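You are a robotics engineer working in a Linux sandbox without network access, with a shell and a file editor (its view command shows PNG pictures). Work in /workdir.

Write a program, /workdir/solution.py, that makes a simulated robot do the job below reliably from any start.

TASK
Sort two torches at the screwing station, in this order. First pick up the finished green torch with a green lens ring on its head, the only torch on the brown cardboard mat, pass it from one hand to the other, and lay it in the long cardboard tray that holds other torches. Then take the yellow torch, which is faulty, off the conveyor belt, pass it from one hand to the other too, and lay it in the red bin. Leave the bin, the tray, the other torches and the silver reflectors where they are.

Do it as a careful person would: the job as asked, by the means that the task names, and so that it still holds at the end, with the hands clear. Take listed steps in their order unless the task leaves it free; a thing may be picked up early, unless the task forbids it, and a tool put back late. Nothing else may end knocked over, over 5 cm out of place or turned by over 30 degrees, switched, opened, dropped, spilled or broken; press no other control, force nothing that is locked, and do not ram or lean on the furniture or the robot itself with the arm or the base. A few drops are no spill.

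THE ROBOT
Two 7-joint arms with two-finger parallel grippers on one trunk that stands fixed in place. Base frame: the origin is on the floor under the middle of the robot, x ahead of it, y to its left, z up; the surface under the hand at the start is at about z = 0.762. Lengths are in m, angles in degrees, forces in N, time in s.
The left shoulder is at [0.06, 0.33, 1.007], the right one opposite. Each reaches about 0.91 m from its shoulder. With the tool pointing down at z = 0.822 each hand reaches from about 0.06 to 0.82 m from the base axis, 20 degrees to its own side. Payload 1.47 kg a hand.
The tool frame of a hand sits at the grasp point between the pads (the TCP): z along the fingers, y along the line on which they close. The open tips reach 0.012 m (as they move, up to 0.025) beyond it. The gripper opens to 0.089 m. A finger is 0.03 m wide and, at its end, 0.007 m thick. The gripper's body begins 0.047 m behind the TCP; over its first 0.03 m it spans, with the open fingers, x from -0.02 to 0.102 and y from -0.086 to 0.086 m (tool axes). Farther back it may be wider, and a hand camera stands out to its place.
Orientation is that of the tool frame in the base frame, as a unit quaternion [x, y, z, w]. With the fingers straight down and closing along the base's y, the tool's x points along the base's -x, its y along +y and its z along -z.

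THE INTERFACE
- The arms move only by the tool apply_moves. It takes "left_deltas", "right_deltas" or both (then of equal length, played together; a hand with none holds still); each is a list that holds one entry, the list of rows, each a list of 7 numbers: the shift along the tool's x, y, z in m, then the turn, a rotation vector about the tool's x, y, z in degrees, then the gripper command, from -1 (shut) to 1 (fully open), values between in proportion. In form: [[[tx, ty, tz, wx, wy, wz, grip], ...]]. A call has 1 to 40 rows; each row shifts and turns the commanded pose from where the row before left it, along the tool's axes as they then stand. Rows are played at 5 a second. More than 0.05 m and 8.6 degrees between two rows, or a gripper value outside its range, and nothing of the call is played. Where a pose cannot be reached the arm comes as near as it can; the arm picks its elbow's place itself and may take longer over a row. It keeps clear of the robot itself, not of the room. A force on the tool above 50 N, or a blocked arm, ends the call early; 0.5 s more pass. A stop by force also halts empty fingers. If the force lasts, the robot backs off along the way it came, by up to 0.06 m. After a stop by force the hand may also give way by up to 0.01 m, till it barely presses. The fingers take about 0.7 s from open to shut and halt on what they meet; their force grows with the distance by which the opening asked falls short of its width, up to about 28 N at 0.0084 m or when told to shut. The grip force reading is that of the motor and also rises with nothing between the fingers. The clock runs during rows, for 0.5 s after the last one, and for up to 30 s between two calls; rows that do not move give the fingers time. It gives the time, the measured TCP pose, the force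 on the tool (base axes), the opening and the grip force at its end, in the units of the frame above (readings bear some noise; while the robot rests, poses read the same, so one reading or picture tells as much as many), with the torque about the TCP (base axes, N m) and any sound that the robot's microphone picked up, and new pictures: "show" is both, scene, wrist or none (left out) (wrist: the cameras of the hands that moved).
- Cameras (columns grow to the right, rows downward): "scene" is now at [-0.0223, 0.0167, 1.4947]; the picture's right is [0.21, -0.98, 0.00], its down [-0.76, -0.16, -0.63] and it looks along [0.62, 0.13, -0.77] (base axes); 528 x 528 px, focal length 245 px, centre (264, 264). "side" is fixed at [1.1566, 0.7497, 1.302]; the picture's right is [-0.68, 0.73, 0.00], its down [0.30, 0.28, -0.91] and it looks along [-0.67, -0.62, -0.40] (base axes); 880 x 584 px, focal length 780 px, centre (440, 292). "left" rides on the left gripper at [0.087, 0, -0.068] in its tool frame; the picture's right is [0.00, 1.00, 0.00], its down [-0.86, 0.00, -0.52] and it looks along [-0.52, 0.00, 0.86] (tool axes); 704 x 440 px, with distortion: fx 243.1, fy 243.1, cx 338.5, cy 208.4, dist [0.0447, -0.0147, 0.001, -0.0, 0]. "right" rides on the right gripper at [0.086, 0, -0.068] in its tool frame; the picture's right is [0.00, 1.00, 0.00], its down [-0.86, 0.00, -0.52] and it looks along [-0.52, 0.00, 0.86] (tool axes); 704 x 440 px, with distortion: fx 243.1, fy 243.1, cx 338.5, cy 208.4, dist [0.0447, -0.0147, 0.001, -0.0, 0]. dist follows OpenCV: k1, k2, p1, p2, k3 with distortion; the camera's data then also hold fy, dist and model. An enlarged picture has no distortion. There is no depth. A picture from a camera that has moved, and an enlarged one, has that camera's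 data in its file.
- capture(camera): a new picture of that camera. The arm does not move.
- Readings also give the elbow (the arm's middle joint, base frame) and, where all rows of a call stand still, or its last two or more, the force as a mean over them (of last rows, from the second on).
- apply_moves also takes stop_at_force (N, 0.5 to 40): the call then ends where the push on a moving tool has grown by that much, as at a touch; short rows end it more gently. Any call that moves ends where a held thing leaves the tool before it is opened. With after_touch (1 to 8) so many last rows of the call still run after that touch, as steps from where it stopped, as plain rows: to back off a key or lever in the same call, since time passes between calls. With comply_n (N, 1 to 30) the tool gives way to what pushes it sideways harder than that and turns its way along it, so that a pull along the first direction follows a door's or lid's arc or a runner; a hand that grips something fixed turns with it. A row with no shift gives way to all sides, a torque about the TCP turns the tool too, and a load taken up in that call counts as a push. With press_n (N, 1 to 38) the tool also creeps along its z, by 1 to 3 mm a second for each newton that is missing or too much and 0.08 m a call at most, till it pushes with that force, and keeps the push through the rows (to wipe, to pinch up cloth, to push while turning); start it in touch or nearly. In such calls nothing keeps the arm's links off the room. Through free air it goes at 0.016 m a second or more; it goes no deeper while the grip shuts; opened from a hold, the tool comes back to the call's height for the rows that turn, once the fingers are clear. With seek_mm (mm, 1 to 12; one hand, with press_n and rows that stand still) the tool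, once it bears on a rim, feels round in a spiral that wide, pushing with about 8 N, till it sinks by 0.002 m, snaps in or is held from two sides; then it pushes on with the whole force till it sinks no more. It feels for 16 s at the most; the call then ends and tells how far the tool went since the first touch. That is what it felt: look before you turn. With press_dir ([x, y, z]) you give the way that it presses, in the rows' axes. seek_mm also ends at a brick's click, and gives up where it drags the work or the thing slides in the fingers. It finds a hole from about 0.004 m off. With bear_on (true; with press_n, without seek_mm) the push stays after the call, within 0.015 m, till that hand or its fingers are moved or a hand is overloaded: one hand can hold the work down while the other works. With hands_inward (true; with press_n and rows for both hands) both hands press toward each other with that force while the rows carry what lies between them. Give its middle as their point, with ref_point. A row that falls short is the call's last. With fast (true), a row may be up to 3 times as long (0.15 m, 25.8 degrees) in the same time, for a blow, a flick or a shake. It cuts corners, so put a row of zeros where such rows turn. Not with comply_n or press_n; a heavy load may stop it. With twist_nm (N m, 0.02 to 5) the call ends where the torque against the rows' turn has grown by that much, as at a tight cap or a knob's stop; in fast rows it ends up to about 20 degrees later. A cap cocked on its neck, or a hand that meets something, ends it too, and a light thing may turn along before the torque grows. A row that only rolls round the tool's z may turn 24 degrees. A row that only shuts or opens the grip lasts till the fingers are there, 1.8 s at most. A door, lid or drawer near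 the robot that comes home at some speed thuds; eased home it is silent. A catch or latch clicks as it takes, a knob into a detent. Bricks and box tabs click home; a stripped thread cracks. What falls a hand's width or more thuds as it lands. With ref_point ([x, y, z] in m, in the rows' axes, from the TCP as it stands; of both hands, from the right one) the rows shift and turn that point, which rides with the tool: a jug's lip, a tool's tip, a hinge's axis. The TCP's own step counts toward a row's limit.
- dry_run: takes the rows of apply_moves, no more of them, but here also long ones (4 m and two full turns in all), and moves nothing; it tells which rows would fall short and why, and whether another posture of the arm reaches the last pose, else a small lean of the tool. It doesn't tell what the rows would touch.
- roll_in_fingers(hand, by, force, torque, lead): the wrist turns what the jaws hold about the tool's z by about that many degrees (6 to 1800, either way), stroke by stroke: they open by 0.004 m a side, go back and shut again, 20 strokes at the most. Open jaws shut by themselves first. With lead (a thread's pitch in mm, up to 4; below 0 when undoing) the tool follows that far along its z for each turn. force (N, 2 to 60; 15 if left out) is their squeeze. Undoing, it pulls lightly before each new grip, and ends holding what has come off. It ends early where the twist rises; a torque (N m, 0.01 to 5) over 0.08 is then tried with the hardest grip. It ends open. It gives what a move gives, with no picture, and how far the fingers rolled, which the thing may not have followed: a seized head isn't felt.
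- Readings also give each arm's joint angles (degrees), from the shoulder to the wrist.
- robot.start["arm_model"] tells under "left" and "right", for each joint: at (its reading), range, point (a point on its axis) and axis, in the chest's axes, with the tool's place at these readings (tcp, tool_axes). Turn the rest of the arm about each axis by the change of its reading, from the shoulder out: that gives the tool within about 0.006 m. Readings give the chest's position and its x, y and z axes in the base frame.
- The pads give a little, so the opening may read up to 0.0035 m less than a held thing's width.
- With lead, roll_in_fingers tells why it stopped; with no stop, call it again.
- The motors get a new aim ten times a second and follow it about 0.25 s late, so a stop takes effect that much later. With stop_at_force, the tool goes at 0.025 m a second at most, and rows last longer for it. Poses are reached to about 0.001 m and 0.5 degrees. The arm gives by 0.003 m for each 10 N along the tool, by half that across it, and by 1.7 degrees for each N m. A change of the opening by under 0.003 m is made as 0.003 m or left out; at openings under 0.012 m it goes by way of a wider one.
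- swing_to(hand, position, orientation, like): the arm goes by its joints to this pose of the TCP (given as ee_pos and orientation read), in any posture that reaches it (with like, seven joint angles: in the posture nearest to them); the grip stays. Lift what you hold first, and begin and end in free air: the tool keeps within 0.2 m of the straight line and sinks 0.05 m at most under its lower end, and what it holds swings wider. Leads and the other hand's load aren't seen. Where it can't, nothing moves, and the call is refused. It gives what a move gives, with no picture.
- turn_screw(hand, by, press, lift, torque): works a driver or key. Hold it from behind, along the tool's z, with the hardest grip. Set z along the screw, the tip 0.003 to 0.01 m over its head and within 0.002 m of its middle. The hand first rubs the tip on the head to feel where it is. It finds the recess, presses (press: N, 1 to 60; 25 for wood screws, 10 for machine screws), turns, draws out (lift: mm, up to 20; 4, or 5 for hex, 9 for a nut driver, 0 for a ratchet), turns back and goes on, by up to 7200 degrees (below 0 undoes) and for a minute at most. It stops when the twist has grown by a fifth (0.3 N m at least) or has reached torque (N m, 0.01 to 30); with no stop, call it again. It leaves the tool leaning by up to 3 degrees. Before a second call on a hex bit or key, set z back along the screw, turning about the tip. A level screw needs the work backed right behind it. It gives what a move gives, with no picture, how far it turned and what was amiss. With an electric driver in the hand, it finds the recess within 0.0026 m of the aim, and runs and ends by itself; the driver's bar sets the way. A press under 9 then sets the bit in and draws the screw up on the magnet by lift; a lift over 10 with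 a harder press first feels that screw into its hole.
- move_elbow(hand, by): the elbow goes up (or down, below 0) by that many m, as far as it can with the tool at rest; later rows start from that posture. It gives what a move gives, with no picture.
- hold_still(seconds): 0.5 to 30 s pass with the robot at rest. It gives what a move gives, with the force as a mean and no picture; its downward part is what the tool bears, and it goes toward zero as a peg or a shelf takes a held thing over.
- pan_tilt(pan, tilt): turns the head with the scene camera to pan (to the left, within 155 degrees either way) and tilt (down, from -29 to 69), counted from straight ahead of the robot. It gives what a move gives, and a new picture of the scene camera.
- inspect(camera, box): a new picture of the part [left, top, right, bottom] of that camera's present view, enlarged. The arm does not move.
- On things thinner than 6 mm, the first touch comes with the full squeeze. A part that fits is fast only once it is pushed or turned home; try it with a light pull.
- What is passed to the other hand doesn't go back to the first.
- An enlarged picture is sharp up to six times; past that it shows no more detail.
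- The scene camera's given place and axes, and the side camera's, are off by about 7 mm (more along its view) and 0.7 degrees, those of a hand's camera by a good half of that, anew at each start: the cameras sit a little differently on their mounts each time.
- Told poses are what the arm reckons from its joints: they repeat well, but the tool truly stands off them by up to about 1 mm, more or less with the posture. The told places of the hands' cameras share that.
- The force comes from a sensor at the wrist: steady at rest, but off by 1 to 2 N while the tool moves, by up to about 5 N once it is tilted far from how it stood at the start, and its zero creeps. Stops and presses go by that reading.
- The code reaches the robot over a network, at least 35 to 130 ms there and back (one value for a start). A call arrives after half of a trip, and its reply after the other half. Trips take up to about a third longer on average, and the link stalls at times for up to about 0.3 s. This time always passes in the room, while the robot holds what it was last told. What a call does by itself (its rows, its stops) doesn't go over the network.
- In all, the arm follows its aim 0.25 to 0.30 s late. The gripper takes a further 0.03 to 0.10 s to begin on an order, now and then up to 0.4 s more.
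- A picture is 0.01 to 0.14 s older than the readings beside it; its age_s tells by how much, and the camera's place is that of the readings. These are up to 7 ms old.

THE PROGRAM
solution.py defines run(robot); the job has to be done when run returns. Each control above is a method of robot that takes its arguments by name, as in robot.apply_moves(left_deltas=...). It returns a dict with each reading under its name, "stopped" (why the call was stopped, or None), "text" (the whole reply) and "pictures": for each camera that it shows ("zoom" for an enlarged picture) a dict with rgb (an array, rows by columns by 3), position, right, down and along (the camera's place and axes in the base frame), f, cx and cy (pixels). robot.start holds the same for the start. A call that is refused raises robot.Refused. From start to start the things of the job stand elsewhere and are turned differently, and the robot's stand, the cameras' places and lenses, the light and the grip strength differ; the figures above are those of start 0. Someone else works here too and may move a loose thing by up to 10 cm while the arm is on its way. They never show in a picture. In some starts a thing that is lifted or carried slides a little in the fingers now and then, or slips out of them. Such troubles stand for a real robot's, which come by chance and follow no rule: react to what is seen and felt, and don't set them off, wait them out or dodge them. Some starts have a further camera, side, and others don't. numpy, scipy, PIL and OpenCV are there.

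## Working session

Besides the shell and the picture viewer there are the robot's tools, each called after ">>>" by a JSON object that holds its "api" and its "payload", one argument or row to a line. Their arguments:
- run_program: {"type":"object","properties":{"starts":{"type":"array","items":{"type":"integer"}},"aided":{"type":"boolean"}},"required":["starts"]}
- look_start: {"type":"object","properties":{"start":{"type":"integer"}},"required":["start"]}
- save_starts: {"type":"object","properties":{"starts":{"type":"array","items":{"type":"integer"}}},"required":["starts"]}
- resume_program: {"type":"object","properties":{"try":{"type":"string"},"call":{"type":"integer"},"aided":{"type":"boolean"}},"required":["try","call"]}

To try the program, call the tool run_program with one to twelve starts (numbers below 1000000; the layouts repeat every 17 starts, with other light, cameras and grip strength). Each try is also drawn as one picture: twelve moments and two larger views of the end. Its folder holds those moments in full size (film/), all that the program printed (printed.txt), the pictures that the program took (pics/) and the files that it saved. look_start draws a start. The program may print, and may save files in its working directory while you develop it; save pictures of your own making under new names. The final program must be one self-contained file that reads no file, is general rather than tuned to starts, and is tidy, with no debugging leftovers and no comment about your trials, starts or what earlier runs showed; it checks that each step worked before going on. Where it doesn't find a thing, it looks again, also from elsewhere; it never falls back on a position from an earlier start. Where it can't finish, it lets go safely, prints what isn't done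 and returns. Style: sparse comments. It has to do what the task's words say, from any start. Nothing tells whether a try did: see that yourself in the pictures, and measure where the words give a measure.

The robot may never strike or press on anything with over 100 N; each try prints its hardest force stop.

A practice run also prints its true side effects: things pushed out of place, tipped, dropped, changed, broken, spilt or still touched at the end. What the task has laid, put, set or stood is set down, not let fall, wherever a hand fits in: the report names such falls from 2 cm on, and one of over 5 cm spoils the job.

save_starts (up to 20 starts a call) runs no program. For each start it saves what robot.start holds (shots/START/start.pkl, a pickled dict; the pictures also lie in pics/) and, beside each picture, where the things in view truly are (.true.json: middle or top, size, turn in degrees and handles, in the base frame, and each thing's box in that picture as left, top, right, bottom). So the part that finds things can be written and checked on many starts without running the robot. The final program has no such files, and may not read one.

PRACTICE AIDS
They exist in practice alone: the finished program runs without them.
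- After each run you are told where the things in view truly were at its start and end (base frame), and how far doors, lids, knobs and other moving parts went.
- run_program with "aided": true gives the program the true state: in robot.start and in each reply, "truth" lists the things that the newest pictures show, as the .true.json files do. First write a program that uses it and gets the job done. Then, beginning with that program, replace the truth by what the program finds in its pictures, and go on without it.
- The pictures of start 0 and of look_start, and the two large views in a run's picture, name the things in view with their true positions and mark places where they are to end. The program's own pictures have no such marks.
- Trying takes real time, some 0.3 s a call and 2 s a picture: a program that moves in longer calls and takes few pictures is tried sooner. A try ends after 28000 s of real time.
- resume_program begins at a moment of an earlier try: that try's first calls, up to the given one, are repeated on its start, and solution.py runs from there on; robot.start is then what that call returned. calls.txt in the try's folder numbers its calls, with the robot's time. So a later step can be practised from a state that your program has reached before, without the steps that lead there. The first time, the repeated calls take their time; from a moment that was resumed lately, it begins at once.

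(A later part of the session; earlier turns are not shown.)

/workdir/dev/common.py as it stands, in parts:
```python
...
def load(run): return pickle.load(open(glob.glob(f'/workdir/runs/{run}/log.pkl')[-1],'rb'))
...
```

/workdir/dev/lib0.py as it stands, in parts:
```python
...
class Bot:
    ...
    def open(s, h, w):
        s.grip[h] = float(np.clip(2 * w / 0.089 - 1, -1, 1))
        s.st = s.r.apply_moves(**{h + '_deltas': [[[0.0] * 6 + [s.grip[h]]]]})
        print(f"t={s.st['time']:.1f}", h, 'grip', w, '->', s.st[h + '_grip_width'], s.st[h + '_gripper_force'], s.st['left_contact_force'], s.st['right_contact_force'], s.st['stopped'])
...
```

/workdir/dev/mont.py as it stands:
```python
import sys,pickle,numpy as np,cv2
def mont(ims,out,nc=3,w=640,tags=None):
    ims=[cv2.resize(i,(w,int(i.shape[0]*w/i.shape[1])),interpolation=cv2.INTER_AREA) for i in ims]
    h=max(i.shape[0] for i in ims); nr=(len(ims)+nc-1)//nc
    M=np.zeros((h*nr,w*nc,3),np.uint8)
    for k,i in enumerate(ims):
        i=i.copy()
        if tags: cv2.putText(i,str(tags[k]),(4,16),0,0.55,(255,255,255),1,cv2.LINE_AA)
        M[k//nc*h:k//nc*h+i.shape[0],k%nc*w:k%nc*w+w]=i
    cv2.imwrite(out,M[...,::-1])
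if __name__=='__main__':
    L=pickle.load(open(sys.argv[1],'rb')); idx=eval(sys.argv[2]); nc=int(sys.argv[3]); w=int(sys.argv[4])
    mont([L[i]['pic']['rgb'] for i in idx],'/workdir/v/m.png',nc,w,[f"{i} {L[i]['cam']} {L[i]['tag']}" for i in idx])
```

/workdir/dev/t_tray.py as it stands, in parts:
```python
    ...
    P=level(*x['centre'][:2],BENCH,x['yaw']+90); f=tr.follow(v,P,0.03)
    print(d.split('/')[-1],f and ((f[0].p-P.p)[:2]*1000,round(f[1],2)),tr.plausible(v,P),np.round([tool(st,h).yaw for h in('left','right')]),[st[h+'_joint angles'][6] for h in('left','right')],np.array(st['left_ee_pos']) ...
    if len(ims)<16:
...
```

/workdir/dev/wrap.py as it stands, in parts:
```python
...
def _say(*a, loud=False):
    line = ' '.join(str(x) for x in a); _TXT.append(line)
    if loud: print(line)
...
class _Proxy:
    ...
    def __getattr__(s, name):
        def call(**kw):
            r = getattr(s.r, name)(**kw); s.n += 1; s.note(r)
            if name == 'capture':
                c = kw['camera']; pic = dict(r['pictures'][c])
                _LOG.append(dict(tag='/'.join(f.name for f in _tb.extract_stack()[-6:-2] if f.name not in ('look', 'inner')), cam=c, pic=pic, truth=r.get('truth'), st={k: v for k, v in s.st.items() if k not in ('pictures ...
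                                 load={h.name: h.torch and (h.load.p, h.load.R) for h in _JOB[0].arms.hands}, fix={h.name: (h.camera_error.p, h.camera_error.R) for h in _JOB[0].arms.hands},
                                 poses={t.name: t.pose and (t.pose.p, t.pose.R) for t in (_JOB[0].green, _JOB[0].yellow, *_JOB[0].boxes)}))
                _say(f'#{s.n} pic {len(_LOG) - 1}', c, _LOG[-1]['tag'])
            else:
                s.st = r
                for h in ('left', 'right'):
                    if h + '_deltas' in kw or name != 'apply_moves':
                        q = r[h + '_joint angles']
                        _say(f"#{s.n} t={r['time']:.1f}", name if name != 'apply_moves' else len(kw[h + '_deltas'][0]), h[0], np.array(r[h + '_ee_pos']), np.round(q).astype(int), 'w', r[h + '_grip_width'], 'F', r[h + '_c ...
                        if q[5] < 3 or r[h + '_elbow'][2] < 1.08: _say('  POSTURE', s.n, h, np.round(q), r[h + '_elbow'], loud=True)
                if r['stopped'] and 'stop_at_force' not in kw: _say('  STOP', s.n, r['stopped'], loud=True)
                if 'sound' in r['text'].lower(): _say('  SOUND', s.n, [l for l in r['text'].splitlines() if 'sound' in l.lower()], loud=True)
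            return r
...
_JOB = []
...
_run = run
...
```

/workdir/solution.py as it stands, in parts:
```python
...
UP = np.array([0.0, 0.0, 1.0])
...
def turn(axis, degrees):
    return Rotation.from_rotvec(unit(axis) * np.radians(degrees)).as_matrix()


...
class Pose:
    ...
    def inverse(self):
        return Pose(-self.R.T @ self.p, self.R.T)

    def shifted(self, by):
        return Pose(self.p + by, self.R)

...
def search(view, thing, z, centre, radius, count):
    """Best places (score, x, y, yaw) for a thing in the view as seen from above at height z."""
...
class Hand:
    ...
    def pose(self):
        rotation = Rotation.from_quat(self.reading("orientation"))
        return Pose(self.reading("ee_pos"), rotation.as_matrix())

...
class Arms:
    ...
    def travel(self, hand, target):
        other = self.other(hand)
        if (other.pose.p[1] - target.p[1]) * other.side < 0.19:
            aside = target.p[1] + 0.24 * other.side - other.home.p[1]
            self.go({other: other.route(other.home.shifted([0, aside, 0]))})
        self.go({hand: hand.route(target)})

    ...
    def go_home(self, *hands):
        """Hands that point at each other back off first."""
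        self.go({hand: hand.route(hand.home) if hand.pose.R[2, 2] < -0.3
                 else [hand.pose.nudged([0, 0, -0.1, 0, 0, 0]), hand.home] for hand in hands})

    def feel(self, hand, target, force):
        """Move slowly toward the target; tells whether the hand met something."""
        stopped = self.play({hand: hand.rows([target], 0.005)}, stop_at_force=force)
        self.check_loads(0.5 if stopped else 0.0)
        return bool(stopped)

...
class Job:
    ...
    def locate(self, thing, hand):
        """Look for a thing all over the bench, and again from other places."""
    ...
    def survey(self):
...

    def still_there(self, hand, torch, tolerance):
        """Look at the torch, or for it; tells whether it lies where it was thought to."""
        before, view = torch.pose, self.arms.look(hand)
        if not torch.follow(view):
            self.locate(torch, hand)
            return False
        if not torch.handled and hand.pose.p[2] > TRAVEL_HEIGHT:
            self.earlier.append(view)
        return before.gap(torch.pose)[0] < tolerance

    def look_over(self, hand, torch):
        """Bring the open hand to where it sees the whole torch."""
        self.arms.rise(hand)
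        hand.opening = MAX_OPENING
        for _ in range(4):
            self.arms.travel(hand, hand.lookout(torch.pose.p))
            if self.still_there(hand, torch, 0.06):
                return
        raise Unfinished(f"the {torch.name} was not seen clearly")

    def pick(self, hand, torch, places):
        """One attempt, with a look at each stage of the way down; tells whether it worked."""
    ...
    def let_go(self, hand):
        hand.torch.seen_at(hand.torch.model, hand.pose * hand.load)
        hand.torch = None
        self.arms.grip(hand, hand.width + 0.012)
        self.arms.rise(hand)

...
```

View /workdir/runs/007_start1/film.png

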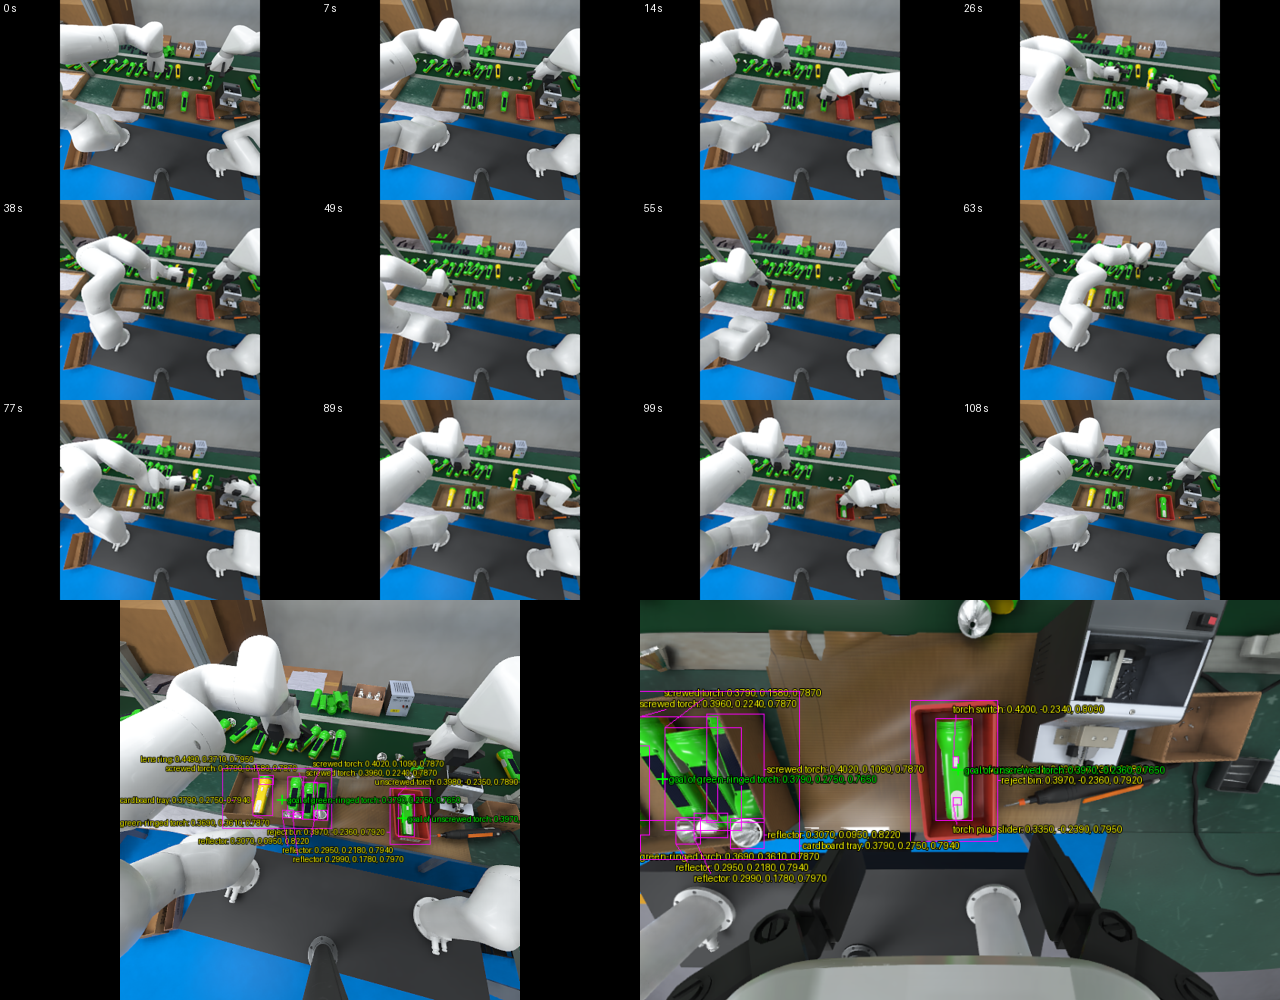

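>>> {"api": "run_program", "payload": {
  "starts": [20011,31415,44444,57001,68213,79999,90210,123456]
}}

```text
start 20011: the program ran to its end; ended at 101 s after 76 calls; force stops 0; side effects: none; picture: runs/008_start20011/film.png
truly, at the start (base frame, m): green-ringed torch middle [0.424, -0.085, 0.785], turned -90.0 degrees; cardboard tray top [0.398, 0.199, 0.766], turned -89.0 degrees; unscrewed torch middle [0.777, 0.006, 0.781], turned -83.0 degrees; red reject bin top [0.428, -0.224, 0.765], turned 113.0 degrees; reject bin middle [0.428, -0.224, 0.792], turned 113.0 degrees; cardboard tray middle [0.398, 0.199, 0.795], turned -89.0 degrees; feeder power switch middle [0.571, -0.457, 0.904], turned to 12.0 degrees (shut -12.0, open 12.0); screwdriver bit middle [0.343, -0.365, 0.781], turned to -0.0 degrees (shut 0.0, open 360.0); screw feeder middle [0.508, -0.408, 0.832], turned -94.0 degrees; screwed torch middle [0.386, 0.252, 0.787], turned 92.0 degrees; fitted reflector middle [0.491, -0.085, 0.788], turned -90.0 degrees; lens ring middle [0.504, -0.085, 0.793], turned -90.0 degrees; reflector middle [0.488, 0.25, 0.796], turned 17.0 degrees; reflector middle [0.488, 0.289, 0.8], turned -32.0 degrees; reflector middle [0.56, 0.204, 0.773], turned 50.0 degrees; screwed torch middle [0.409, 0.316, 0.787], turned 92.0 degrees
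truly, at the end (base frame, m): green-ringed torch middle [0.401, 0.107, 0.789], turned 91.0 degrees; cardboard tray top [0.398, 0.199, 0.766], turned -89.0 degrees; unscrewed torch middle [0.429, -0.224, 0.789], turned 113.0 degrees; red reject bin top [0.428, -0.224, 0.765], turned 113.0 degrees; torch switch middle [0.449, -0.215, 0.809], slid to -0.0 (shut 0.0, open 0.005); torch plug slider middle [0.371, -0.248, 0.795], slid to 0.0 (shut 0.0, open 0.016); reflector middle [0.488, 0.25, 0.797], turned 17.0 degrees; green-ringed torch switch middle [0.423, 0.108, 0.81], slid to -0.0 (shut 0.0, open 0.005); screwed torch middle [0.386, 0.252, 0.787], turned 92.0 degrees; reflector middle [0.488, 0.289, 0.8], turned -32.0 degrees; reject bin middle [0.428, -0.224, 0.792], turned 113.0 degrees; cardboard tray middle [0.398, 0.199, 0.795], turned -89.0 degrees; reflector middle [0.488, 0.371, 0.823], turned -15.0 degrees; screwed torch middle [0.409, 0.316, 0.787], turned 92.0 degrees; lens ring middle [0.481, 0.109, 0.796], turned 91.0 degrees; fitted reflector middle [0.468, 0.11, 0.792], turned 86.0 degrees
truly, parts that move: feeder power switch turns from -12 (shut) to 12 (open) degrees: 12 at the start, 12 to 12 on the way, 12 at the end; screwdriver bit turns from 0 (shut) to 360 (open) degrees: -0 at the start, -0 to -0 on the way, -0 at the end; green-ringed torch plug slider slides from 0 (shut) to 16 (open) mm: 0 at the start, 0 to 0 on the way, 0 at the end; green-ringed torch switch slides from 0 (shut) to 5 (open) mm: -0 at the start, -0 to -0 on the way, -0 at the end; screwdriver lever turns from 0 (shut) to 4 (open) degrees: -0 at the start, -0 to -0 on the way, -0 at the end; torch plug slider slides from 0 (shut) to 16 (open) mm: 0 at the start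, 0 to 0 on the way, 0 at the end; torch switch slides from 0 (shut) to 5 (open) mm: 0 at the start, 0 to 0 on the way, -0 at the end
calls 76 pics 33 t 100.6

start 31415: the program ran to its end; ended at 106 s after 76 calls; force stops 0; side effects: none; picture: runs/008_start31415/film.png
truly, at the start (base frame, m): green-ringed torch middle [0.424, -0.035, 0.785], turned -90.0 degrees; cardboard tray top [0.355, 0.275, 0.766], turned 90.0 degrees; unscrewed torch middle [0.777, 0.056, 0.781], turned -83.0 degrees; red reject bin top [0.411, -0.171, 0.765], turned 104.0 degrees; screwed torch middle [0.366, 0.222, 0.788], turned -89.0 degrees; screwed torch middle [0.342, 0.159, 0.788], turned -89.0 degrees; reject bin middle [0.411, -0.171, 0.792], turned 104.0 degrees; screwed torch middle [0.358, 0.108, 0.789], turned 90.0 degrees; cardboard tray middle [0.355, 0.275, 0.795], turned 90.0 degrees; reflector middle [0.262, 0.105, 0.824], turned 162.0 degrees; reflector middle [0.264, 0.188, 0.799], turned 143.0 degrees; reflector middle [0.265, 0.228, 0.796], turned -161.0 degrees; lens ring middle [0.504, -0.035, 0.793], turned -90.0 degrees; fitted reflector middle [0.491, -0.035, 0.788], turned -90.0 degrees; feeder power switch middle [0.571, -0.407, 0.904], turned to 12.0 degrees (shut -12.0, open 12.0); screw feeder middle [0.508, -0.358, 0.832], turned -94.0 degrees
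truly, at the end (base frame, m): green-ringed torch middle [0.356, 0.364, 0.788], turned 91.0 degrees; cardboard tray top [0.355, 0.275, 0.766], turned 90.0 degrees; unscrewed torch middle [0.411, -0.17, 0.789], turned 105.0 degrees; red reject bin top [0.411, -0.171, 0.765], turned 104.0 degrees; torch switch middle [0.432, -0.164, 0.809], slid to -0.0 (shut 0.0, open 0.005); screwed torch middle [0.366, 0.222, 0.788], turned -89.0 degrees; torch plug slider middle [0.35, -0.186, 0.795], slid to 0.0 (shut 0.0, open 0.016); reject bin middle [0.411, -0.171, 0.792], turned 104.0 degrees; feeder power switch middle [0.571, -0.407, 0.904], turned to 12.0 degrees (shut -12.0, open 12.0); screwed torch middle [0.342, 0.159, 0.788], turned -89.0 degrees; cardboard tray middle [0.355, 0.275, 0.795], turned 90.0 degrees; screw middle [0.519, -0.38, 0.84], turned -133.0 degrees; screw feeder middle [0.508, -0.358, 0.832], turned -94.0 degrees; screwed torch middle [0.358, 0.108, 0.789], turned 90.0 degrees; screw middle [0.534, -0.382, 0.84], turned 121.0 degrees; screw middle [0.527, -0.385, 0.84], turned -174.0 degrees
truly, parts that move: feeder power switch turns from -12 (shut) to 12 (open) degrees: 12 at the start, 12 to 12 on the way, 12 at the end; screwdriver bit turns from 0 (shut) to 360 (open) degrees: -0 at the start, -0 to -0 on the way, -0 at the end; green-ringed torch plug slider slides from 0 (shut) to 16 (open) mm: 0 at the start, 0 to 0 on the way, 0 at the end; green-ringed torch switch slides from 0 (shut) to 5 (open) mm: 0 at the start, 0 to 0 on the way, -0 at the end; screwdriver lever turns from 0 (shut) to 4 (open) degrees: -0 at the start, -0 to -0 on the way, -0 at the end; torch plug slider slides from 0 (shut) to 16 (open) mm: -0 at the start,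 -0 to -0 on the way, 0 at the end; torch switch slides from 0 (shut) to 5 (open) mm: 0 at the start, 0 to 0 on the way, -0 at the end
calls 76 pics 33 t 105.6

start 44444: the program ran to its end; ended at 100 s after 76 calls; force stops 0; side effects: none; picture: runs/008_start44444/film.png
truly, at the start (base frame, m): green-ringed torch middle [0.424, -0.035, 0.785], turned -90.0 degrees; cardboard tray top [0.398, 0.249, 0.766], turned -89.0 degrees; unscrewed torch middle [0.777, 0.056, 0.781], turned -83.0 degrees; red reject bin top [0.352, -0.176, 0.765], turned -70.0 degrees; reject bin middle [0.352, -0.176, 0.792], turned -70.0 degrees; cardboard tray middle [0.398, 0.249, 0.795], turned -89.0 degrees; feeder power switch middle [0.571, -0.407, 0.904], turned to 12.0 degrees (shut -12.0, open 12.0); screw feeder middle [0.508, -0.358, 0.832], turned -94.0 degrees; lens ring middle [0.504, -0.035, 0.793], turned -90.0 degrees; screwed torch middle [0.386, 0.302, 0.787], turned 92.0 degrees; fitted reflector middle [0.491, -0.035, 0.788], turned -90.0 degrees; screwdriver bit middle [0.343, -0.315, 0.781], turned to -0.0 degrees (shut 0.0, open 360.0); reflector middle [0.488, 0.3, 0.796], turned 17.0 degrees; reflector middle [0.613, -0.208, 0.771], turned -68.0 degrees; reflector middle [0.488, 0.339, 0.8], turned -32.0 degrees; screwed torch middle [0.409, 0.366, 0.787], turned 92.0 degrees
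truly, at the end (base frame, m): green-ringed torch middle [0.404, 0.157, 0.789], turned 91.0 degrees; cardboard tray top [0.398, 0.249, 0.766], turned -89.0 degrees; unscrewed torch middle [0.353, -0.175, 0.789], turned 110.0 degrees; red reject bin top [0.352, -0.176, 0.765], turned -70.0 degrees; green-ringed torch switch middle [0.425, 0.158, 0.81], slid to -0.0 (shut 0.0, open 0.005); torch switch middle [0.373, -0.167, 0.809], slid to -0.0 (shut 0.0, open 0.005); lens ring middle [0.484, 0.159, 0.796], turned 91.0 degrees; fitted reflector middle [0.47, 0.159, 0.791], turned 86.0 degrees; reflector middle [0.488, 0.3, 0.797], turned 17.0 degrees; cardboard tray middle [0.398, 0.249, 0.795], turned -89.0 degrees; green-ringed torch plug slider middle [0.341, 0.156, 0.795], slid to 0.0 (shut 0.0, open 0.016); screwed torch middle [0.386, 0.302, 0.787], turned 92.0 degrees; feeder power switch middle [0.571, -0.407, 0.904], turned to 12.0 degrees (shut -12.0, open 12.0); reject bin middle [0.352, -0.176, 0.792], turned -70.0 degrees; reflector middle [0.488, 0.339, 0.8], turned -32.0 degrees; screw feeder middle [0.508, -0.358, 0.832], turned -94.0 degrees
truly, parts that move: feeder power switch turns from -12 (shut) to 12 (open) degrees: 12 at the start, 12 to 12 on the way, 12 at the end; screwdriver bit turns from 0 (shut) to 360 (open) degrees: -0 at the start, -0 to -0 on the way, -0 at the end; green-ringed torch plug slider slides from 0 (shut) to 16 (open) mm: 0 at the start, 0 to 0 on the way, 0 at the end; green-ringed torch switch slides from 0 (shut) to 5 (open) mm: 0 at the start, 0 to 0 on the way, -0 at the end; screwdriver lever turns from 0 (shut) to 4 (open) degrees: -0 at the start, -0 to -0 on the way, -0 at the end; torch plug slider slides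 from 0 (shut) to 16 (open) mm: 0 at the start, 0 to 0 on the way, 0 at the end; torch switch slides from 0 (shut) to 5 (open) mm: 0 at the start, 0 to 0 on the way, -0 at the end
calls 76 pics 33 t 99.7

start 57001: the program ran to its end; ended at 98 s after 76 calls; force stops 0; side effects: none; picture: runs/008_start57001/film.png
truly, at the start (base frame, m): green-ringed torch middle [0.474, -0.035, 0.785], turned -90.0 degrees; cardboard tray top [0.425, 0.333, 0.765], turned -87.0 degrees; unscrewed torch middle [0.827, 0.056, 0.781], turned -83.0 degrees; red reject bin top [0.457, -0.182, 0.765], turned -85.0 degrees; reject bin middle [0.457, -0.182, 0.792], turned -85.0 degrees; lens ring middle [0.554, -0.035, 0.793], turned -90.0 degrees; screwdriver bit middle [0.393, -0.315, 0.781], turned to -0.0 degrees (shut 0.0, open 360.0); cardboard tray middle [0.425, 0.333, 0.794], turned -87.0 degrees; screwed torch middle [0.412, 0.385, 0.787], turned 93.0 degrees; screw feeder middle [0.558, -0.358, 0.832], turned -94.0 degrees; reflector middle [0.513, 0.383, 0.794], turned 23.0 degrees; reflector middle [0.61, 0.254, 0.773], turned 50.0 degrees; feeder power switch middle [0.621, -0.407, 0.904], turned to 12.0 degrees (shut -12.0, open 12.0); reflector middle [0.663, -0.208, 0.771], turned -68.0 degrees; reflector middle [0.516, 0.421, 0.79], turned -48.0 degrees; screwed torch middle [0.433, 0.45, 0.787], turned 93.0 degrees
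truly, at the end (base frame, m): green-ringed torch middle [0.43, 0.246, 0.787], turned 93.0 degrees; cardboard tray top [0.425, 0.333, 0.765], turned -87.0 degrees; unscrewed torch middle [0.457, -0.183, 0.789], turned 95.0 degrees; red reject bin top [0.457, -0.182, 0.765], turned -85.0 degrees; green-ringed torch switch middle [0.451, 0.247, 0.808], slid to -0.0 (shut 0.0, open 0.005); torch switch middle [0.479, -0.182, 0.809], slid to -0.0 (shut 0.0, open 0.005); torch plug slider middle [0.394, -0.189, 0.795], slid to 0.0 (shut 0.0, open 0.016); green-ringed torch plug slider middle [0.367, 0.244, 0.793], slid to 0.0 (shut 0.0, open 0.016); lens ring middle [0.51, 0.25, 0.795], turned 93.0 degrees; reject bin middle [0.457, -0.182, 0.792], turned -85.0 degrees; screwdriver bit middle [0.393, -0.315, 0.781], turned to -0.0 degrees (shut 0.0, open 360.0); cardboard tray middle [0.425, 0.333, 0.794], turned -87.0 degrees; screw middle [0.569, -0.38, 0.84], turned -133.0 degrees; screw feeder middle [0.558, -0.358, 0.832], turned -94.0 degrees; feeder power switch middle [0.621, -0.407, 0.904], turned to 12.0 degrees (shut -12.0, open 12.0); screw middle [0.577, -0.385, 0.84], turned -174.0 degrees
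truly, parts that move: screwdriver bit turns from 0 (shut) to 360 (open) degrees: -0 at the start, -0 to -0 on the way, -0 at the end; feeder power switch turns from -12 (shut) to 12 (open) degrees: 12 at the start, 12 to 12 on the way, 12 at the end; screwdriver lever turns from 0 (shut) to 4 (open) degrees: -0 at the start, -0 to -0 on the way, -0 at the end; green-ringed torch plug slider slides from 0 (shut) to 16 (open) mm: 0 at the start, 0 to 0 on the way, 0 at the end; green-ringed torch switch slides from 0 (shut) to 5 (open) mm: 0 at the start, 0 to 0 on the way, -0 at the end; torch plug slider slides from 0 (shut) to 16 (open) mm: 0 at the start, 0 to 0 on the way, 0 at the end; torch switch slides from 0 (shut) to 5 (open) mm: 0 at the start, 0 to 0 on the way, -0 at the end
calls 76 pics 33 t 97.8

start 68213: the program ran to its end; ended at 99 s after 76 calls; force stops 0; side effects: none; picture: runs/008_start68213/film.png
truly, at the start (base frame, m): green-ringed torch middle [0.474, -0.035, 0.785], turned -90.0 degrees; cardboard tray top [0.448, 0.249, 0.766], turned -89.0 degrees; unscrewed torch middle [0.827, 0.056, 0.781], turned -83.0 degrees; red reject bin top [0.417, -0.164, 0.765], turned -84.0 degrees; reflector middle [0.538, 0.3, 0.796], turned 17.0 degrees; cardboard tray middle [0.448, 0.249, 0.795], turned -89.0 degrees; screwed torch middle [0.436, 0.302, 0.787], turned 92.0 degrees; reflector middle [0.538, 0.339, 0.8], turned -32.0 degrees; screwed torch middle [0.459, 0.366, 0.787], turned 92.0 degrees; reflector middle [0.61, 0.254, 0.773], turned 50.0 degrees; reflector middle [0.538, 0.421, 0.823], turned -15.0 degrees; reject bin middle [0.417, -0.164, 0.792], turned -84.0 degrees; screwdriver bit middle [0.393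, -0.315, 0.781], turned to -0.0 degrees (shut 0.0, open 360.0); screwed torch middle [0.442, 0.416, 0.787], turned -89.0 degrees; screw feeder middle [0.558, -0.358, 0.832], turned -94.0 degrees; feeder power switch middle [0.621, -0.407, 0.904], turned to 12.0 degrees (shut -12.0, open 12.0)
truly, at the end (base frame, m): green-ringed torch middle [0.452, 0.16, 0.789], turned 91.0 degrees; cardboard tray top [0.448, 0.249, 0.766], turned -89.0 degrees; unscrewed torch middle [0.417, -0.164, 0.789], turned 96.0 degrees; red reject bin top [0.417, -0.164, 0.765], turned -84.0 degrees; torch switch middle [0.438, -0.162, 0.809], slid to 0.0 (shut 0.0, open 0.005); green-ringed torch switch middle [0.474, 0.161, 0.81], slid to -0.0 (shut 0.0, open 0.005); green-ringed torch plug slider middle [0.389, 0.159, 0.795], slid to 0.0 (shut 0.0, open 0.016); torch plug slider middle [0.354, -0.171, 0.795], slid to 0.0 (shut 0.0, open 0.016); cardboard tray middle [0.448, 0.249, 0.795], turned -89.0 degrees; reject bin middle [0.417, -0.164, 0.792], turned -84.0 degrees; screwed torch middle [0.436, 0.302, 0.787], turned 92.0 degrees; fitted reflector middle [0.519, 0.163, 0.792], turned 86.0 degrees; lens ring middle [0.533, 0.162, 0.796], turned 91.0 degrees; screwdriver bit middle [0.393, -0.315, 0.781], turned to -0.0 degrees (shut 0.0, open 360.0); reflector middle [0.538, 0.3, 0.797], turned 17.0 degrees; reflector middle [0.538, 0.339, 0.8], turned -32.0 degrees
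truly, parts that move: screwdriver bit turns from 0 (shut) to 360 (open) degrees: -0 at the start, -0 to -0 on the way, -0 at the end; feeder power switch turns from -12 (shut) to 12 (open) degrees: 12 at the start, 12 to 12 on the way, 12 at the end; screwdriver lever turns from 0 (shut) to 4 (open) degrees: -0 at the start, -0 to -0 on the way, -0 at the end; green-ringed torch plug slider slides from 0 (shut) to 16 (open) mm: 0 at the start, 0 to 0 on the way, 0 at the end; green-ringed torch switch slides from 0 (shut) to 5 (open) mm: -0 at the start, -0 to -0 on the way, -0 at the end; torch plug slider slides from 0 (shut) to 16 (open) mm: 0 at the start, 0 to 0 on the way, 0 at the end; torch switch slides from 0 (shut) to 5 (open) mm: 0 at the start, 0 to 0 on the way, 0 at the end
calls 76 pics 33 t 99.4

start 79999: the program ran to its end; ended at 102 s after 76 calls; force stops 0; side effects: none; picture: runs/008_start79999/film.png
truly, at the start (base frame, m): green-ringed torch middle [0.474, -0.085, 0.785], turned -90.0 degrees; cardboard tray top [0.448, 0.199, 0.766], turned -89.0 degrees; unscrewed torch middle [0.827, 0.006, 0.781], turned -83.0 degrees; red reject bin top [0.466, -0.232, 0.765], turned 106.0 degrees; cardboard tray middle [0.448, 0.199, 0.795], turned -89.0 degrees; screwed torch middle [0.436, 0.252, 0.787], turned 92.0 degrees; reflector middle [0.538, 0.25, 0.796], turned 17.0 degrees; reflector middle [0.538, 0.289, 0.8], turned -32.0 degrees; screwed torch middle [0.459, 0.316, 0.787], turned 92.0 degrees; reflector middle [0.538, 0.371, 0.823], turned -15.0 degrees; screwed torch middle [0.441, 0.366, 0.787], turned -89.0 degrees; reflector middle [0.61, 0.204, 0.773], turned 50.0 degrees; reject bin middle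 [0.466, -0.232, 0.792], turned 106.0 degrees; screwdriver bit middle [0.393, -0.365, 0.781], turned to -0.0 degrees (shut 0.0, open 360.0); fitted reflector middle [0.541, -0.085, 0.788], turned -90.0 degrees; lens ring middle [0.554, -0.085, 0.793], turned -90.0 degrees
truly, at the end (base frame, m): green-ringed torch middle [0.452, 0.11, 0.789], turned 91.0 degrees; cardboard tray top [0.448, 0.199, 0.766], turned -89.0 degrees; unscrewed torch middle [0.467, -0.232, 0.789], turned 106.0 degrees; red reject bin top [0.466, -0.232, 0.765], turned 106.0 degrees; torch switch middle [0.488, -0.226, 0.809], slid to 0.0 (shut 0.0, open 0.005); torch plug slider middle [0.406, -0.249, 0.795], slid to 0.0 (shut 0.0, open 0.016); screwed torch middle [0.436, 0.252, 0.787], turned 92.0 degrees; green-ringed torch switch middle [0.474, 0.11, 0.81], slid to -0.0 (shut 0.0, open 0.005); cardboard tray middle [0.448, 0.199, 0.795], turned -89.0 degrees; reject bin middle [0.466, -0.232, 0.792], turned 106.0 degrees; reflector middle [0.538, 0.25, 0.797], turned 17.0 degrees; green-ringed torch plug slider middle [0.389, 0.108, 0.795], slid to 0.0 (shut 0.0, open 0.016); screwed torch middle [0.459, 0.316, 0.787], turned 92.0 degrees; reflector middle [0.538, 0.289, 0.8], turned -32.0 degrees; reflector middle [0.538, 0.371, 0.823], turned -15.0 degrees; fitted reflector middle [0.519, 0.112, 0.792], turned 87.0 degrees
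truly, parts that move: screwdriver bit turns from 0 (shut) to 360 (open) degrees: -0 at the start, -0 to -0 on the way, -0 at the end; green-ringed torch plug slider slides from 0 (shut) to 16 (open) mm: 0 at the start, 0 to 0 on the way, 0 at the end; green-ringed torch switch slides from 0 (shut) to 5 (open) mm: -0 at the start, -0 to -0 on the way, -0 at the end; feeder power switch turns from -12 (shut) to 12 (open) degrees: 12 at the start, 12 to 12 on the way, 12 at the end; screwdriver lever turns from 0 (shut) to 4 (open) degrees: -0 at the start, -0 to -0 on the way, -0 at the end; torch plug slider slides from 0 (shut) to 16 (open) mm: -0 at the start, -0 to -0 on the way, 0 at the end; torch switch slides from 0 (shut) to 5 (open) mm: 0 at the start, 0 to 0 on the way, 0 at the end
calls 76 pics 33 t 101.5

start 90210: the program ran to its end; ended at 106 s after 76 calls; force stops 0; side effects: none; picture: runs/008_start90210/film.png
truly, at the start (base frame, m): green-ringed torch middle [0.374, -0.035, 0.785], turned -90.0 degrees; cardboard tray top [0.348, 0.249, 0.766], turned -89.0 degrees; unscrewed torch middle [0.727, 0.056, 0.781], turned -83.0 degrees; red reject bin top [0.35, -0.2, 0.765], turned -98.0 degrees; reflector middle [0.438, 0.3, 0.796], turned 17.0 degrees; cardboard tray middle [0.348, 0.249, 0.795], turned -89.0 degrees; reflector middle [0.51, 0.254, 0.773], turned 50.0 degrees; reflector middle [0.438, 0.339, 0.8], turned -32.0 degrees; lens ring middle [0.454, -0.035, 0.793], turned -90.0 degrees; screwed torch middle [0.336, 0.302, 0.787], turned 92.0 degrees; reject bin middle [0.35, -0.2, 0.792], turned -98.0 degrees; fitted reflector middle [0.441, -0.035, 0.788], turned -90.0 degrees; screwed torch middle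 [0.359, 0.366, 0.787], turned 92.0 degrees; reflector middle [0.438, 0.421, 0.823], turned -15.0 degrees; unscrewed torch middle [0.677, 0.239, 0.781], turned -104.0 degrees; screwdriver bit middle [0.293, -0.315, 0.781], turned to -0.0 degrees (shut 0.0, open 360.0)
truly, at the end (base frame, m): green-ringed torch middle [0.354, 0.157, 0.789], turned 91.0 degrees; cardboard tray top [0.348, 0.249, 0.766], turned -89.0 degrees; unscrewed torch middle [0.351, -0.202, 0.789], turned 82.0 degrees; red reject bin top [0.35, -0.2, 0.765], turned -98.0 degrees; torch switch middle [0.373, -0.205, 0.809], slid to -0.0 (shut 0.0, open 0.005); green-ringed torch switch middle [0.376, 0.158, 0.81], slid to -0.0 (shut 0.0, open 0.005); feeder power switch middle [0.521, -0.407, 0.904], turned to 12.0 degrees (shut -12.0, open 12.0); lens ring middle [0.434, 0.158, 0.796], turned 91.0 degrees; reflector middle [0.438, 0.3, 0.797], turned 17.0 degrees; fitted reflector middle [0.421, 0.159, 0.791], turned 85.0 degrees; screw feeder middle [0.458, -0.358, 0.832], turned -94.0 degrees; reflector middle [0.438, 0.339, 0.8], turned -32.0 degrees; reject bin middle [0.35, -0.2, 0.792], turned -98.0 degrees; cardboard tray middle [0.348, 0.249, 0.795], turned -89.0 degrees; screwed torch middle [0.336, 0.302, 0.787], turned 92.0 degrees; torch plug slider middle [0.289, -0.193, 0.795], slid to 0.0 (shut 0.0, open 0.016)
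truly, parts that move: screwdriver bit turns from 0 (shut) to 360 (open) degrees: -0 at the start, -0 to -0 on the way, -0 at the end; feeder power switch turns from -12 (shut) to 12 (open) degrees: 12 at the start, 12 to 12 on the way, 12 at the end; green-ringed torch plug slider slides from 0 (shut) to 16 (open) mm: 0 at the start, 0 to 0 on the way, 0 at the end; green-ringed torch switch slides from 0 (shut) to 5 (open) mm: -0 at the start, -0 to -0 on the way, -0 at the end; screwdriver lever turns from 0 (shut) to 4 (open) degrees: -0 at the start, -0 to -0 on the way, -0 at the end; torch plug slider slides from 0 (shut) to 16 (open) mm: 0 at the start, 0 to 0 on the way, 0 at the end; torch switch slides from 0 (shut) to 5 (open) mm: 0 at the start, 0 to 0 on the way, -0 at the end
calls 76 pics 33 t 105.5

start 123456: the program ran to its end; ended at 104 s after 76 calls; force stops 0; side effects: none; picture: runs/008_start123456/film.png
truly, at the start (base frame, m): green-ringed torch middle [0.424, -0.085, 0.785], turned -90.0 degrees; cardboard tray top [0.398, 0.199, 0.766], turned -89.0 degrees; unscrewed torch middle [0.777, 0.006, 0.781], turned -83.0 degrees; red reject bin top [0.428, -0.224, 0.765], turned 113.0 degrees; cardboard tray middle [0.398, 0.199, 0.795], turned -89.0 degrees; reflector middle [0.488, 0.25, 0.796], turned 17.0 degrees; screwed torch middle [0.386, 0.252, 0.787], turned 92.0 degrees; reject bin middle [0.428, -0.224, 0.792], turned 113.0 degrees; feeder power switch middle [0.571, -0.457, 0.904], turned to 12.0 degrees (shut -12.0, open 12.0); reflector middle [0.488, 0.289, 0.8], turned -32.0 degrees; screw feeder middle [0.508, -0.408, 0.832], turned -94.0 degrees; reflector middle [0.56, 0.204, 0.773],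 turned 50.0 degrees; screwed torch middle [0.409, 0.316, 0.787], turned 92.0 degrees; screwdriver bit middle [0.343, -0.365, 0.781], turned to -0.0 degrees (shut 0.0, open 360.0); reflector middle [0.488, 0.371, 0.823], turned -15.0 degrees; reflector middle [0.613, -0.258, 0.771], turned -68.0 degrees
truly, at the end (base frame, m): green-ringed torch middle [0.401, 0.108, 0.789], turned 91.0 degrees; cardboard tray top [0.398, 0.199, 0.766], turned -89.0 degrees; unscrewed torch middle [0.43, -0.223, 0.789], turned 113.0 degrees; red reject bin top [0.428, -0.224, 0.765], turned 113.0 degrees; torch switch middle [0.45, -0.214, 0.809], slid to -0.0 (shut 0.0, open 0.005); torch plug slider middle [0.372, -0.247, 0.795], slid to 0.0 (shut 0.0, open 0.016); reflector middle [0.488, 0.25, 0.797], turned 17.0 degrees; green-ringed torch switch middle [0.423, 0.109, 0.81], slid to -0.0 (shut 0.0, open 0.005); screwed torch middle [0.386, 0.252, 0.787], turned 92.0 degrees; reflector middle [0.488, 0.289, 0.8], turned -32.0 degrees; reject bin middle [0.428, -0.224, 0.792], turned 113.0 degrees; cardboard tray middle [0.398, 0.199, 0.795], turned -89.0 degrees; reflector middle [0.488, 0.371, 0.823], turned -15.0 degrees; screwed torch middle [0.409, 0.316, 0.787], turned 92.0 degrees; lens ring middle [0.481, 0.11, 0.796], turned 91.0 degrees; fitted reflector middle [0.468, 0.111, 0.792], turned 86.0 degrees
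truly, parts that move: feeder power switch turns from -12 (shut) to 12 (open) degrees: 12 at the start, 12 to 12 on the way, 12 at the end; screwdriver bit turns from 0 (shut) to 360 (open) degrees: -0 at the start, -0 to -0 on the way, -0 at the end; green-ringed torch plug slider slides from 0 (shut) to 16 (open) mm: 0 at the start, 0 to 0 on the way, 0 at the end; green-ringed torch switch slides from 0 (shut) to 5 (open) mm: 0 at the start, 0 to 0 on the way, -0 at the end; screwdriver lever turns from 0 (shut) to 4 (open) degrees: -0 at the start, -0 to -0 on the way, -0 at the end; torch plug slider slides from 0 (shut) to 16 (open) mm: 0 at the start, 0 to 0 on the way, 0 at the end; torch switch slides from 0 (shut) to 5 (open) mm: 0 at the start, 0 to 0 on the way, -0 at the end
calls 76 pics 33 t 103.6
```

```bash
cd /workdir; python3 - <<'P'
import json,glob
for s in range(17):
    fs=sorted(glob.glob(f'shots/{s}/pics/*.true.json'))
    out={}
    for f in fs:
        d=json.load(open(f))
        d=d if isinstance(d,list) else d.get('things',d)
        for x in d:
            if x['name'] in('reject bin','cardboard tray','green-ringed torch') and 'centre' in x: out.setdefault(x['name'],(x['centre'][:2],x['yaw']))
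    print(s,out)
P
cat dev/common.py
```

```text
0 {'green-ringed torch': ([0.474, -0.035], -90.0), 'reject bin': ([0.457, -0.182], -85.0), 'cardboard tray': ([0.425, 0.333], -87.0)}
1 {'green-ringed torch': ([0.424, -0.085], -90.0)}
2 {'green-ringed torch': ([0.424, -0.085], -90.0), 'reject bin': ([0.428, -0.224], 113.0), 'cardboard tray': ([0.398, 0.199], -89.0)}
3 {'green-ringed torch': ([0.424, -0.085], -90.0), 'reject bin': ([0.35, -0.259], 91.0), 'cardboard tray': ([0.398, 0.199], -89.0)}
4 {'green-ringed torch': ([0.474, -0.035], -90.0), 'reject bin': ([0.412, -0.15], 94.0), 'cardboard tray': ([0.448, 0.249], -89.0)}
5 {'green-ringed torch': ([0.474, -0.035], -90.0), 'cardboard tray': ([0.448, 0.249], -89.0), 'reject bin': ([0.412, -0.2], 91.0)}
6 {'green-ringed torch': ([0.424, -0.035], -90.0), 'cardboard tray': ([0.398, 0.249], -89.0), 'reject bin': ([0.352, -0.176], -70.0)}
7 {'green-ringed torch': ([0.424, -0.035], -90.0), 'reject bin': ([0.44, -0.185], -90.0), 'cardboard tray': ([0.392, 0.386], -88.0)}
8 {'green-ringed torch': ([0.374, -0.035], -90.0), 'reject bin': ([0.35, -0.2], -98.0), 'cardboard tray': ([0.348, 0.249], -89.0)}
9 {'green-ringed torch': ([0.474, -0.035], -90.0), 'reject bin': ([0.417, -0.164], -84.0), 'cardboard tray': ([0.448, 0.249], -89.0)}
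10 {'green-ringed torch': ([0.424, -0.035], -90.0), 'reject bin': ([0.449, -0.163], 99.0), 'cardboard tray': ([0.398, 0.249], -89.0)}
11 {'green-ringed torch': ([0.424, -0.035], -90.0), 'reject bin': ([0.415, -0.214], -90.0), 'cardboard tray': ([0.393, 0.277], -89.0)}
12 {'green-ringed torch': ([0.424, -0.035], -90.0), 'reject bin': ([0.414, -0.158], 86.0), 'cardboard tray': ([0.398, 0.249], -89.0)}
13 {'green-ringed torch': ([0.374, -0.035], -90.0), 'reject bin': ([0.303, -0.188], 78.0), 'cardboard tray': ([0.348, 0.249], -89.0)}
14 {'green-ringed torch': ([0.474, -0.085], -90.0), 'cardboard tray': ([0.448, 0.199], -89.0), 'reject bin': ([0.466, -0.232], 106.0)}
15 {'green-ringed torch': ([0.474, -0.085], -90.0), 'reject bin': ([0.419, -0.243], -98.0), 'cardboard tray': ([0.448, 0.199], -89.0)}
16 {'green-ringed torch': ([0.424, -0.035], -90.0), 'reject bin': ([0.411, -0.171], 104.0)}
import pickle,glob,sys,time,json,os
exec('\n'.join(open(f'/workdir/dev/{n}.py').read() for n in ('p1_geom','p2_vision','p3_calib','p4_find','p5_arms','p6_job')))
from mont import mont
np.set_printoptions(precision=1,suppress=True,linewidth=170)
def tool(st,h): return Pose(st[h+'_ee_pos'],Rotation.from_quat(st[h+'_orientation']).as_matrix())
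def mk(pic,st,h,fix=None):
    v=View(pic)
    if fix is not None: v.camera=v.camera*fix
    if h in('left','right'): v.hide(gripper_shape(st[h+'_grip_width'],0.002),tool(st,h))
    return v
def th(T,n):
    for x in T:
        if x['name']==n and 'centre' in x: return x
    for x in T:
        if n in x['name'] and 'top' in x: return dict(x,centre=x['top'])
def draw(v,items):
    im=v.rgb.astype(np.uint8).copy(); im[v.hidden>0.3]=im[v.hidden>0.3]//2+[0,0,90]
    for model,pose in items:
        pts,nr,off,found,lim=match_edges(model,pose,v,0.0025)
        for p,f in zip(v.project(pose(pts))[0],found): cv2.circle(im,tuple(np.round(p).astype(int)),1,(255,255,255) if f else (255,0,255),-1)
    return im
def load(run): return pickle.load(open(glob.glob(f'/workdir/runs/{run}/log.pkl')[-1],'rb'))
def lview(e):
    h=e['cam']; return mk(e['pic'],e['st'],h,Pose(*e['fix'][h]) if h in e['fix'] else None)
def held(e):
    for h,l in e['load'].items():
        if l: return h,tool(e['st'],h)*Pose(*l)
    return None,None
```

```bash
cd /workdir/dev; cat > faults.py <<'P'


_FAULTS = _SCEN.get(_PRINTS.get(None), [])
def _stack(): return [f.name for f in _tb.extract_stack()]
class _Faulty(_Proxy):
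    def __getattr__(s, name):
        base = _Proxy.__getattr__(s, name)
        if name != 'apply_moves': return base
        def call(**kw):
            st = _stack()
            for f in _FAULTS:
                if f['kind'] != 'drop' or f.get('done') or not _JOB: continue
                holder = [h for h in _JOB[-1].arms.hands if h.torch and h.torch.colour == f['torch']]
                if not holder or not all(n in st for n in f['stack']) or any(n in st for n in f.get('no', ())): continue
                f['nth'] = f.get('nth', 0) - 1
                if f['nth'] >= 0: continue
                f['done'] = True
                h = holder[0]; keys = [k for k in kw if k.endswith('_deltas')]
                n = max(1, int(len(kw[keys[0]][0]) * f['frac']))
                base(**{k: ([v[0][:n]] if k in keys else v) for k, v in kw.items()})
                _say('  FAULT drop', f, h.name, h.pose.p, loud=True)
                base(**{h.name + '_deltas': [[[0] * 6 + [0.5]]]})
                r = dict(base(**{h.name + '_deltas': [[[0] * 6 + [-1]]]}))
                r['stopped'] = 'the held thing left the tool'
                return r
            return base(**kw)
        return call
def _hook(cls, name):
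    g = getattr(cls, name)
    def shift(job, at):
        for f in _FAULTS:
            if f['kind'] == 'shift' and f['at'] == at and not f.get('done') and job.todo[0][0].colour == f['torch'] and all(n in _stack() for n in f.get('stack', ())):
                f['nth'] = f.get('nth', 0) - 1
                if f['nth'] >= 0: continue
                f['done'] = True
                t = job.todo[0][f.get('box', 0)]; dx, dy, da = f['by']
                t.pose = Pose(t.pose.p + [dx, dy, 0], turn(UP, da) @ t.pose.R)
                _say('  FAULT shift', f, loud=True)
    def inner(job, *a, **k):
        shift(job, name); r = g(job, *a, **k); shift(job, 'after ' + name); return r
    setattr(cls, name, inner)
for _n in ('look_over', 'pick', 'still_there', 'lay', 'hover'): _hook(Job, _n)
def _premove(p, f):
    job = Job(p); job.survey(); arms = job.arms
    torch = job.green if f['torch'] == 'green' else job.yellow
    hand = arms.left if f['torch'] == 'yellow' else arms.right
    job.locate(torch, hand); job.look_over(hand, torch)
    assert job.pick(hand, torch, [-0.01])
    dx, dy, da = f['by']
    target = Pose(torch.pose.p + [dx, dy, 0], turn(UP, da) @ torch.pose.R) * hand.load.inverse()
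    arms.travel(hand, target.shifted(UP * 0.05)); arms.feel(hand, target.shifted(UP * -0.02), 3); job.let_go(hand); arms.go_home(hand)
    p.start = dict(p.start, **{k: v for k, v in arms.state.items() if k != 'pictures'})
    _JOB.clear()
def run(robot):
    global _FAULTS
    key = tuple(np.round(robot.start['left_ee_pos'], 2)) + tuple(np.round(robot.start['right_ee_pos'], 2))
    s = min(_PRINTS, key=lambda s: np.abs(np.subtract(_PRINTS[s], key)).sum())
    _FAULTS = _SCEN.get(s, [])
    p = _Faulty(robot)
    try:
        for f in _FAULTS:
            if f['kind'] == 'premove': _premove(p, f)
        _run(p)
    finally:
        print('scenario', s, 'unused', [f for f in _FAULTS if not f.get('done') and f['kind'] != 'premove'], 'calls', p.n, 'pics', len(_LOG), 't', p.st['time'])
        _pk.dump(_LOG, open('log.pkl', 'wb')); open('log.txt', 'w').write('\n'.join(_TXT))
P
sed -i 's/^_FAULTS = _SCEN.get(_PRINTS.get(None), \[\])/_FAULTS = []/' faults.py
cat > build.sh <<'B'
#!/bin/bash
cd /workdir/dev
python3 - "$1" <<'P'
import sys,pickle
s='\n\n\n'.join(open(f'{n}.py').read().strip('\n') for n in ('p1_geom','p2_vision','p3_calib','p4_find','p5_arms','p6_job'))+'\n'
if sys.argv[1] in('dev','fault'): s+=open('wrap.py').read()
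if sys.argv[1]=='fault':
    P={}
    for i in range(17):
        d=pickle.load(open(f'../shots/{i}/start.pkl','rb')); P[i]=list(d['left_ee_pos'])+list(d['right_ee_pos'])
    s+='\n_PRINTS='+repr(P)+'\n'+open('scen.py').read()+open('faults.py').read()
open('/workdir/solution.py','w').write(s)
compile(s,'s','exec'); print(s.count('\n'),'lines')
P
B
cat > scen.py <<'P'
def _D(torch, stack, frac, nth=0, no=()): return dict(kind='drop', torch=torch, stack=stack, frac=frac, nth=nth, no=no)
def _S(torch, at, by, box=0, nth=0, stack=()): return dict(kind='shift', torch=torch, at=at, by=by, box=box, nth=nth, stack=stack)
def _M(torch, by): return dict(kind='premove', torch=torch, by=by)
_SCEN = {
 0: [_D('green', ('pick', 'rise'), 0.6), _D('yellow', ('pick', 'rise'), 0.6)],
 2: [_D('green', ('hand_over', 'go'), 0.6), _D('yellow', ('hand_over', 'go'), 0.35)],
 3: [_D('green', ('hand_over', 'go'), 0.9, 1), _D('yellow', ('hand_over', 'go'), 0.9, 1)],
 4: [_D('green', ('sort', 'go_home'), 0.5), _D('yellow', ('sort', 'go_home'), 0.5)],
 5: [_D('green', ('hover', 'travel'), 0.7), _D('yellow', ('hover', 'travel'), 0.7)],
 6: [_D('green', ('lay', 'feel'), 0.2), _D('yellow', ('lay', 'feel'), 0.2)],
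}
P
./build.sh fault; python3 - <<'P'
import re
s=open('/workdir/solution.py').read(); print(re.search(r'_PRINTS=.*',s).group(0)[:900])
P
```

```text
1228 lines
_PRINTS={0: [0.4605, 0.2428, 1.0566, 0.4315, -0.1685, 1.0312], 1: [0.4399, 0.1447, 1.0263, 0.55, -0.235, 1.0], 2: [0.4288, 0.1744, 1.0305, 0.4238, -0.1858, 1.0244], 3: [0.4487, 0.1131, 1.0376, 0.3971, -0.237, 1.0439], 4: [0.3557, 0.164, 1.0925, 0.4287, -0.175, 1.0745], 5: [0.4275, 0.1772, 1.0118, 0.3655, -0.1406, 1.0889], 6: [0.4263, 0.1803, 1.0248, 0.3721, -0.1231, 1.0756], 7: [0.4801, 0.2342, 1.0013, 0.4337, -0.1613, 1.0335], 8: [0.3674, 0.1365, 1.0876, 0.422, -0.1898, 1.0448], 9: [0.4061, 0.2224, 1.0843, 0.4258, -0.182, 1.0071], 10: [0.4365, 0.1527, 1.0488, 0.4545, -0.2246, 0.9993], 11: [0.3581, 0.1588, 1.0968, 0.425, -0.1849, 1.0563], 12: [0.4259, 0.1817, 1.0624, 0.4344, -0.16, 1.0042], 13: [0.4416, 0.1371, 1.0428, 0.4376, -0.15, 1.0354], 14: [0.4264, 0.179, 1.0169, 0.4206, -0.1921, 1.0406], 15: [0.3739, 0.1159, 1.0815, 0.4224, -0.1894, 1.0159], 16: [0.3682, 0.1347, 1.0965, 0.434, -0
```

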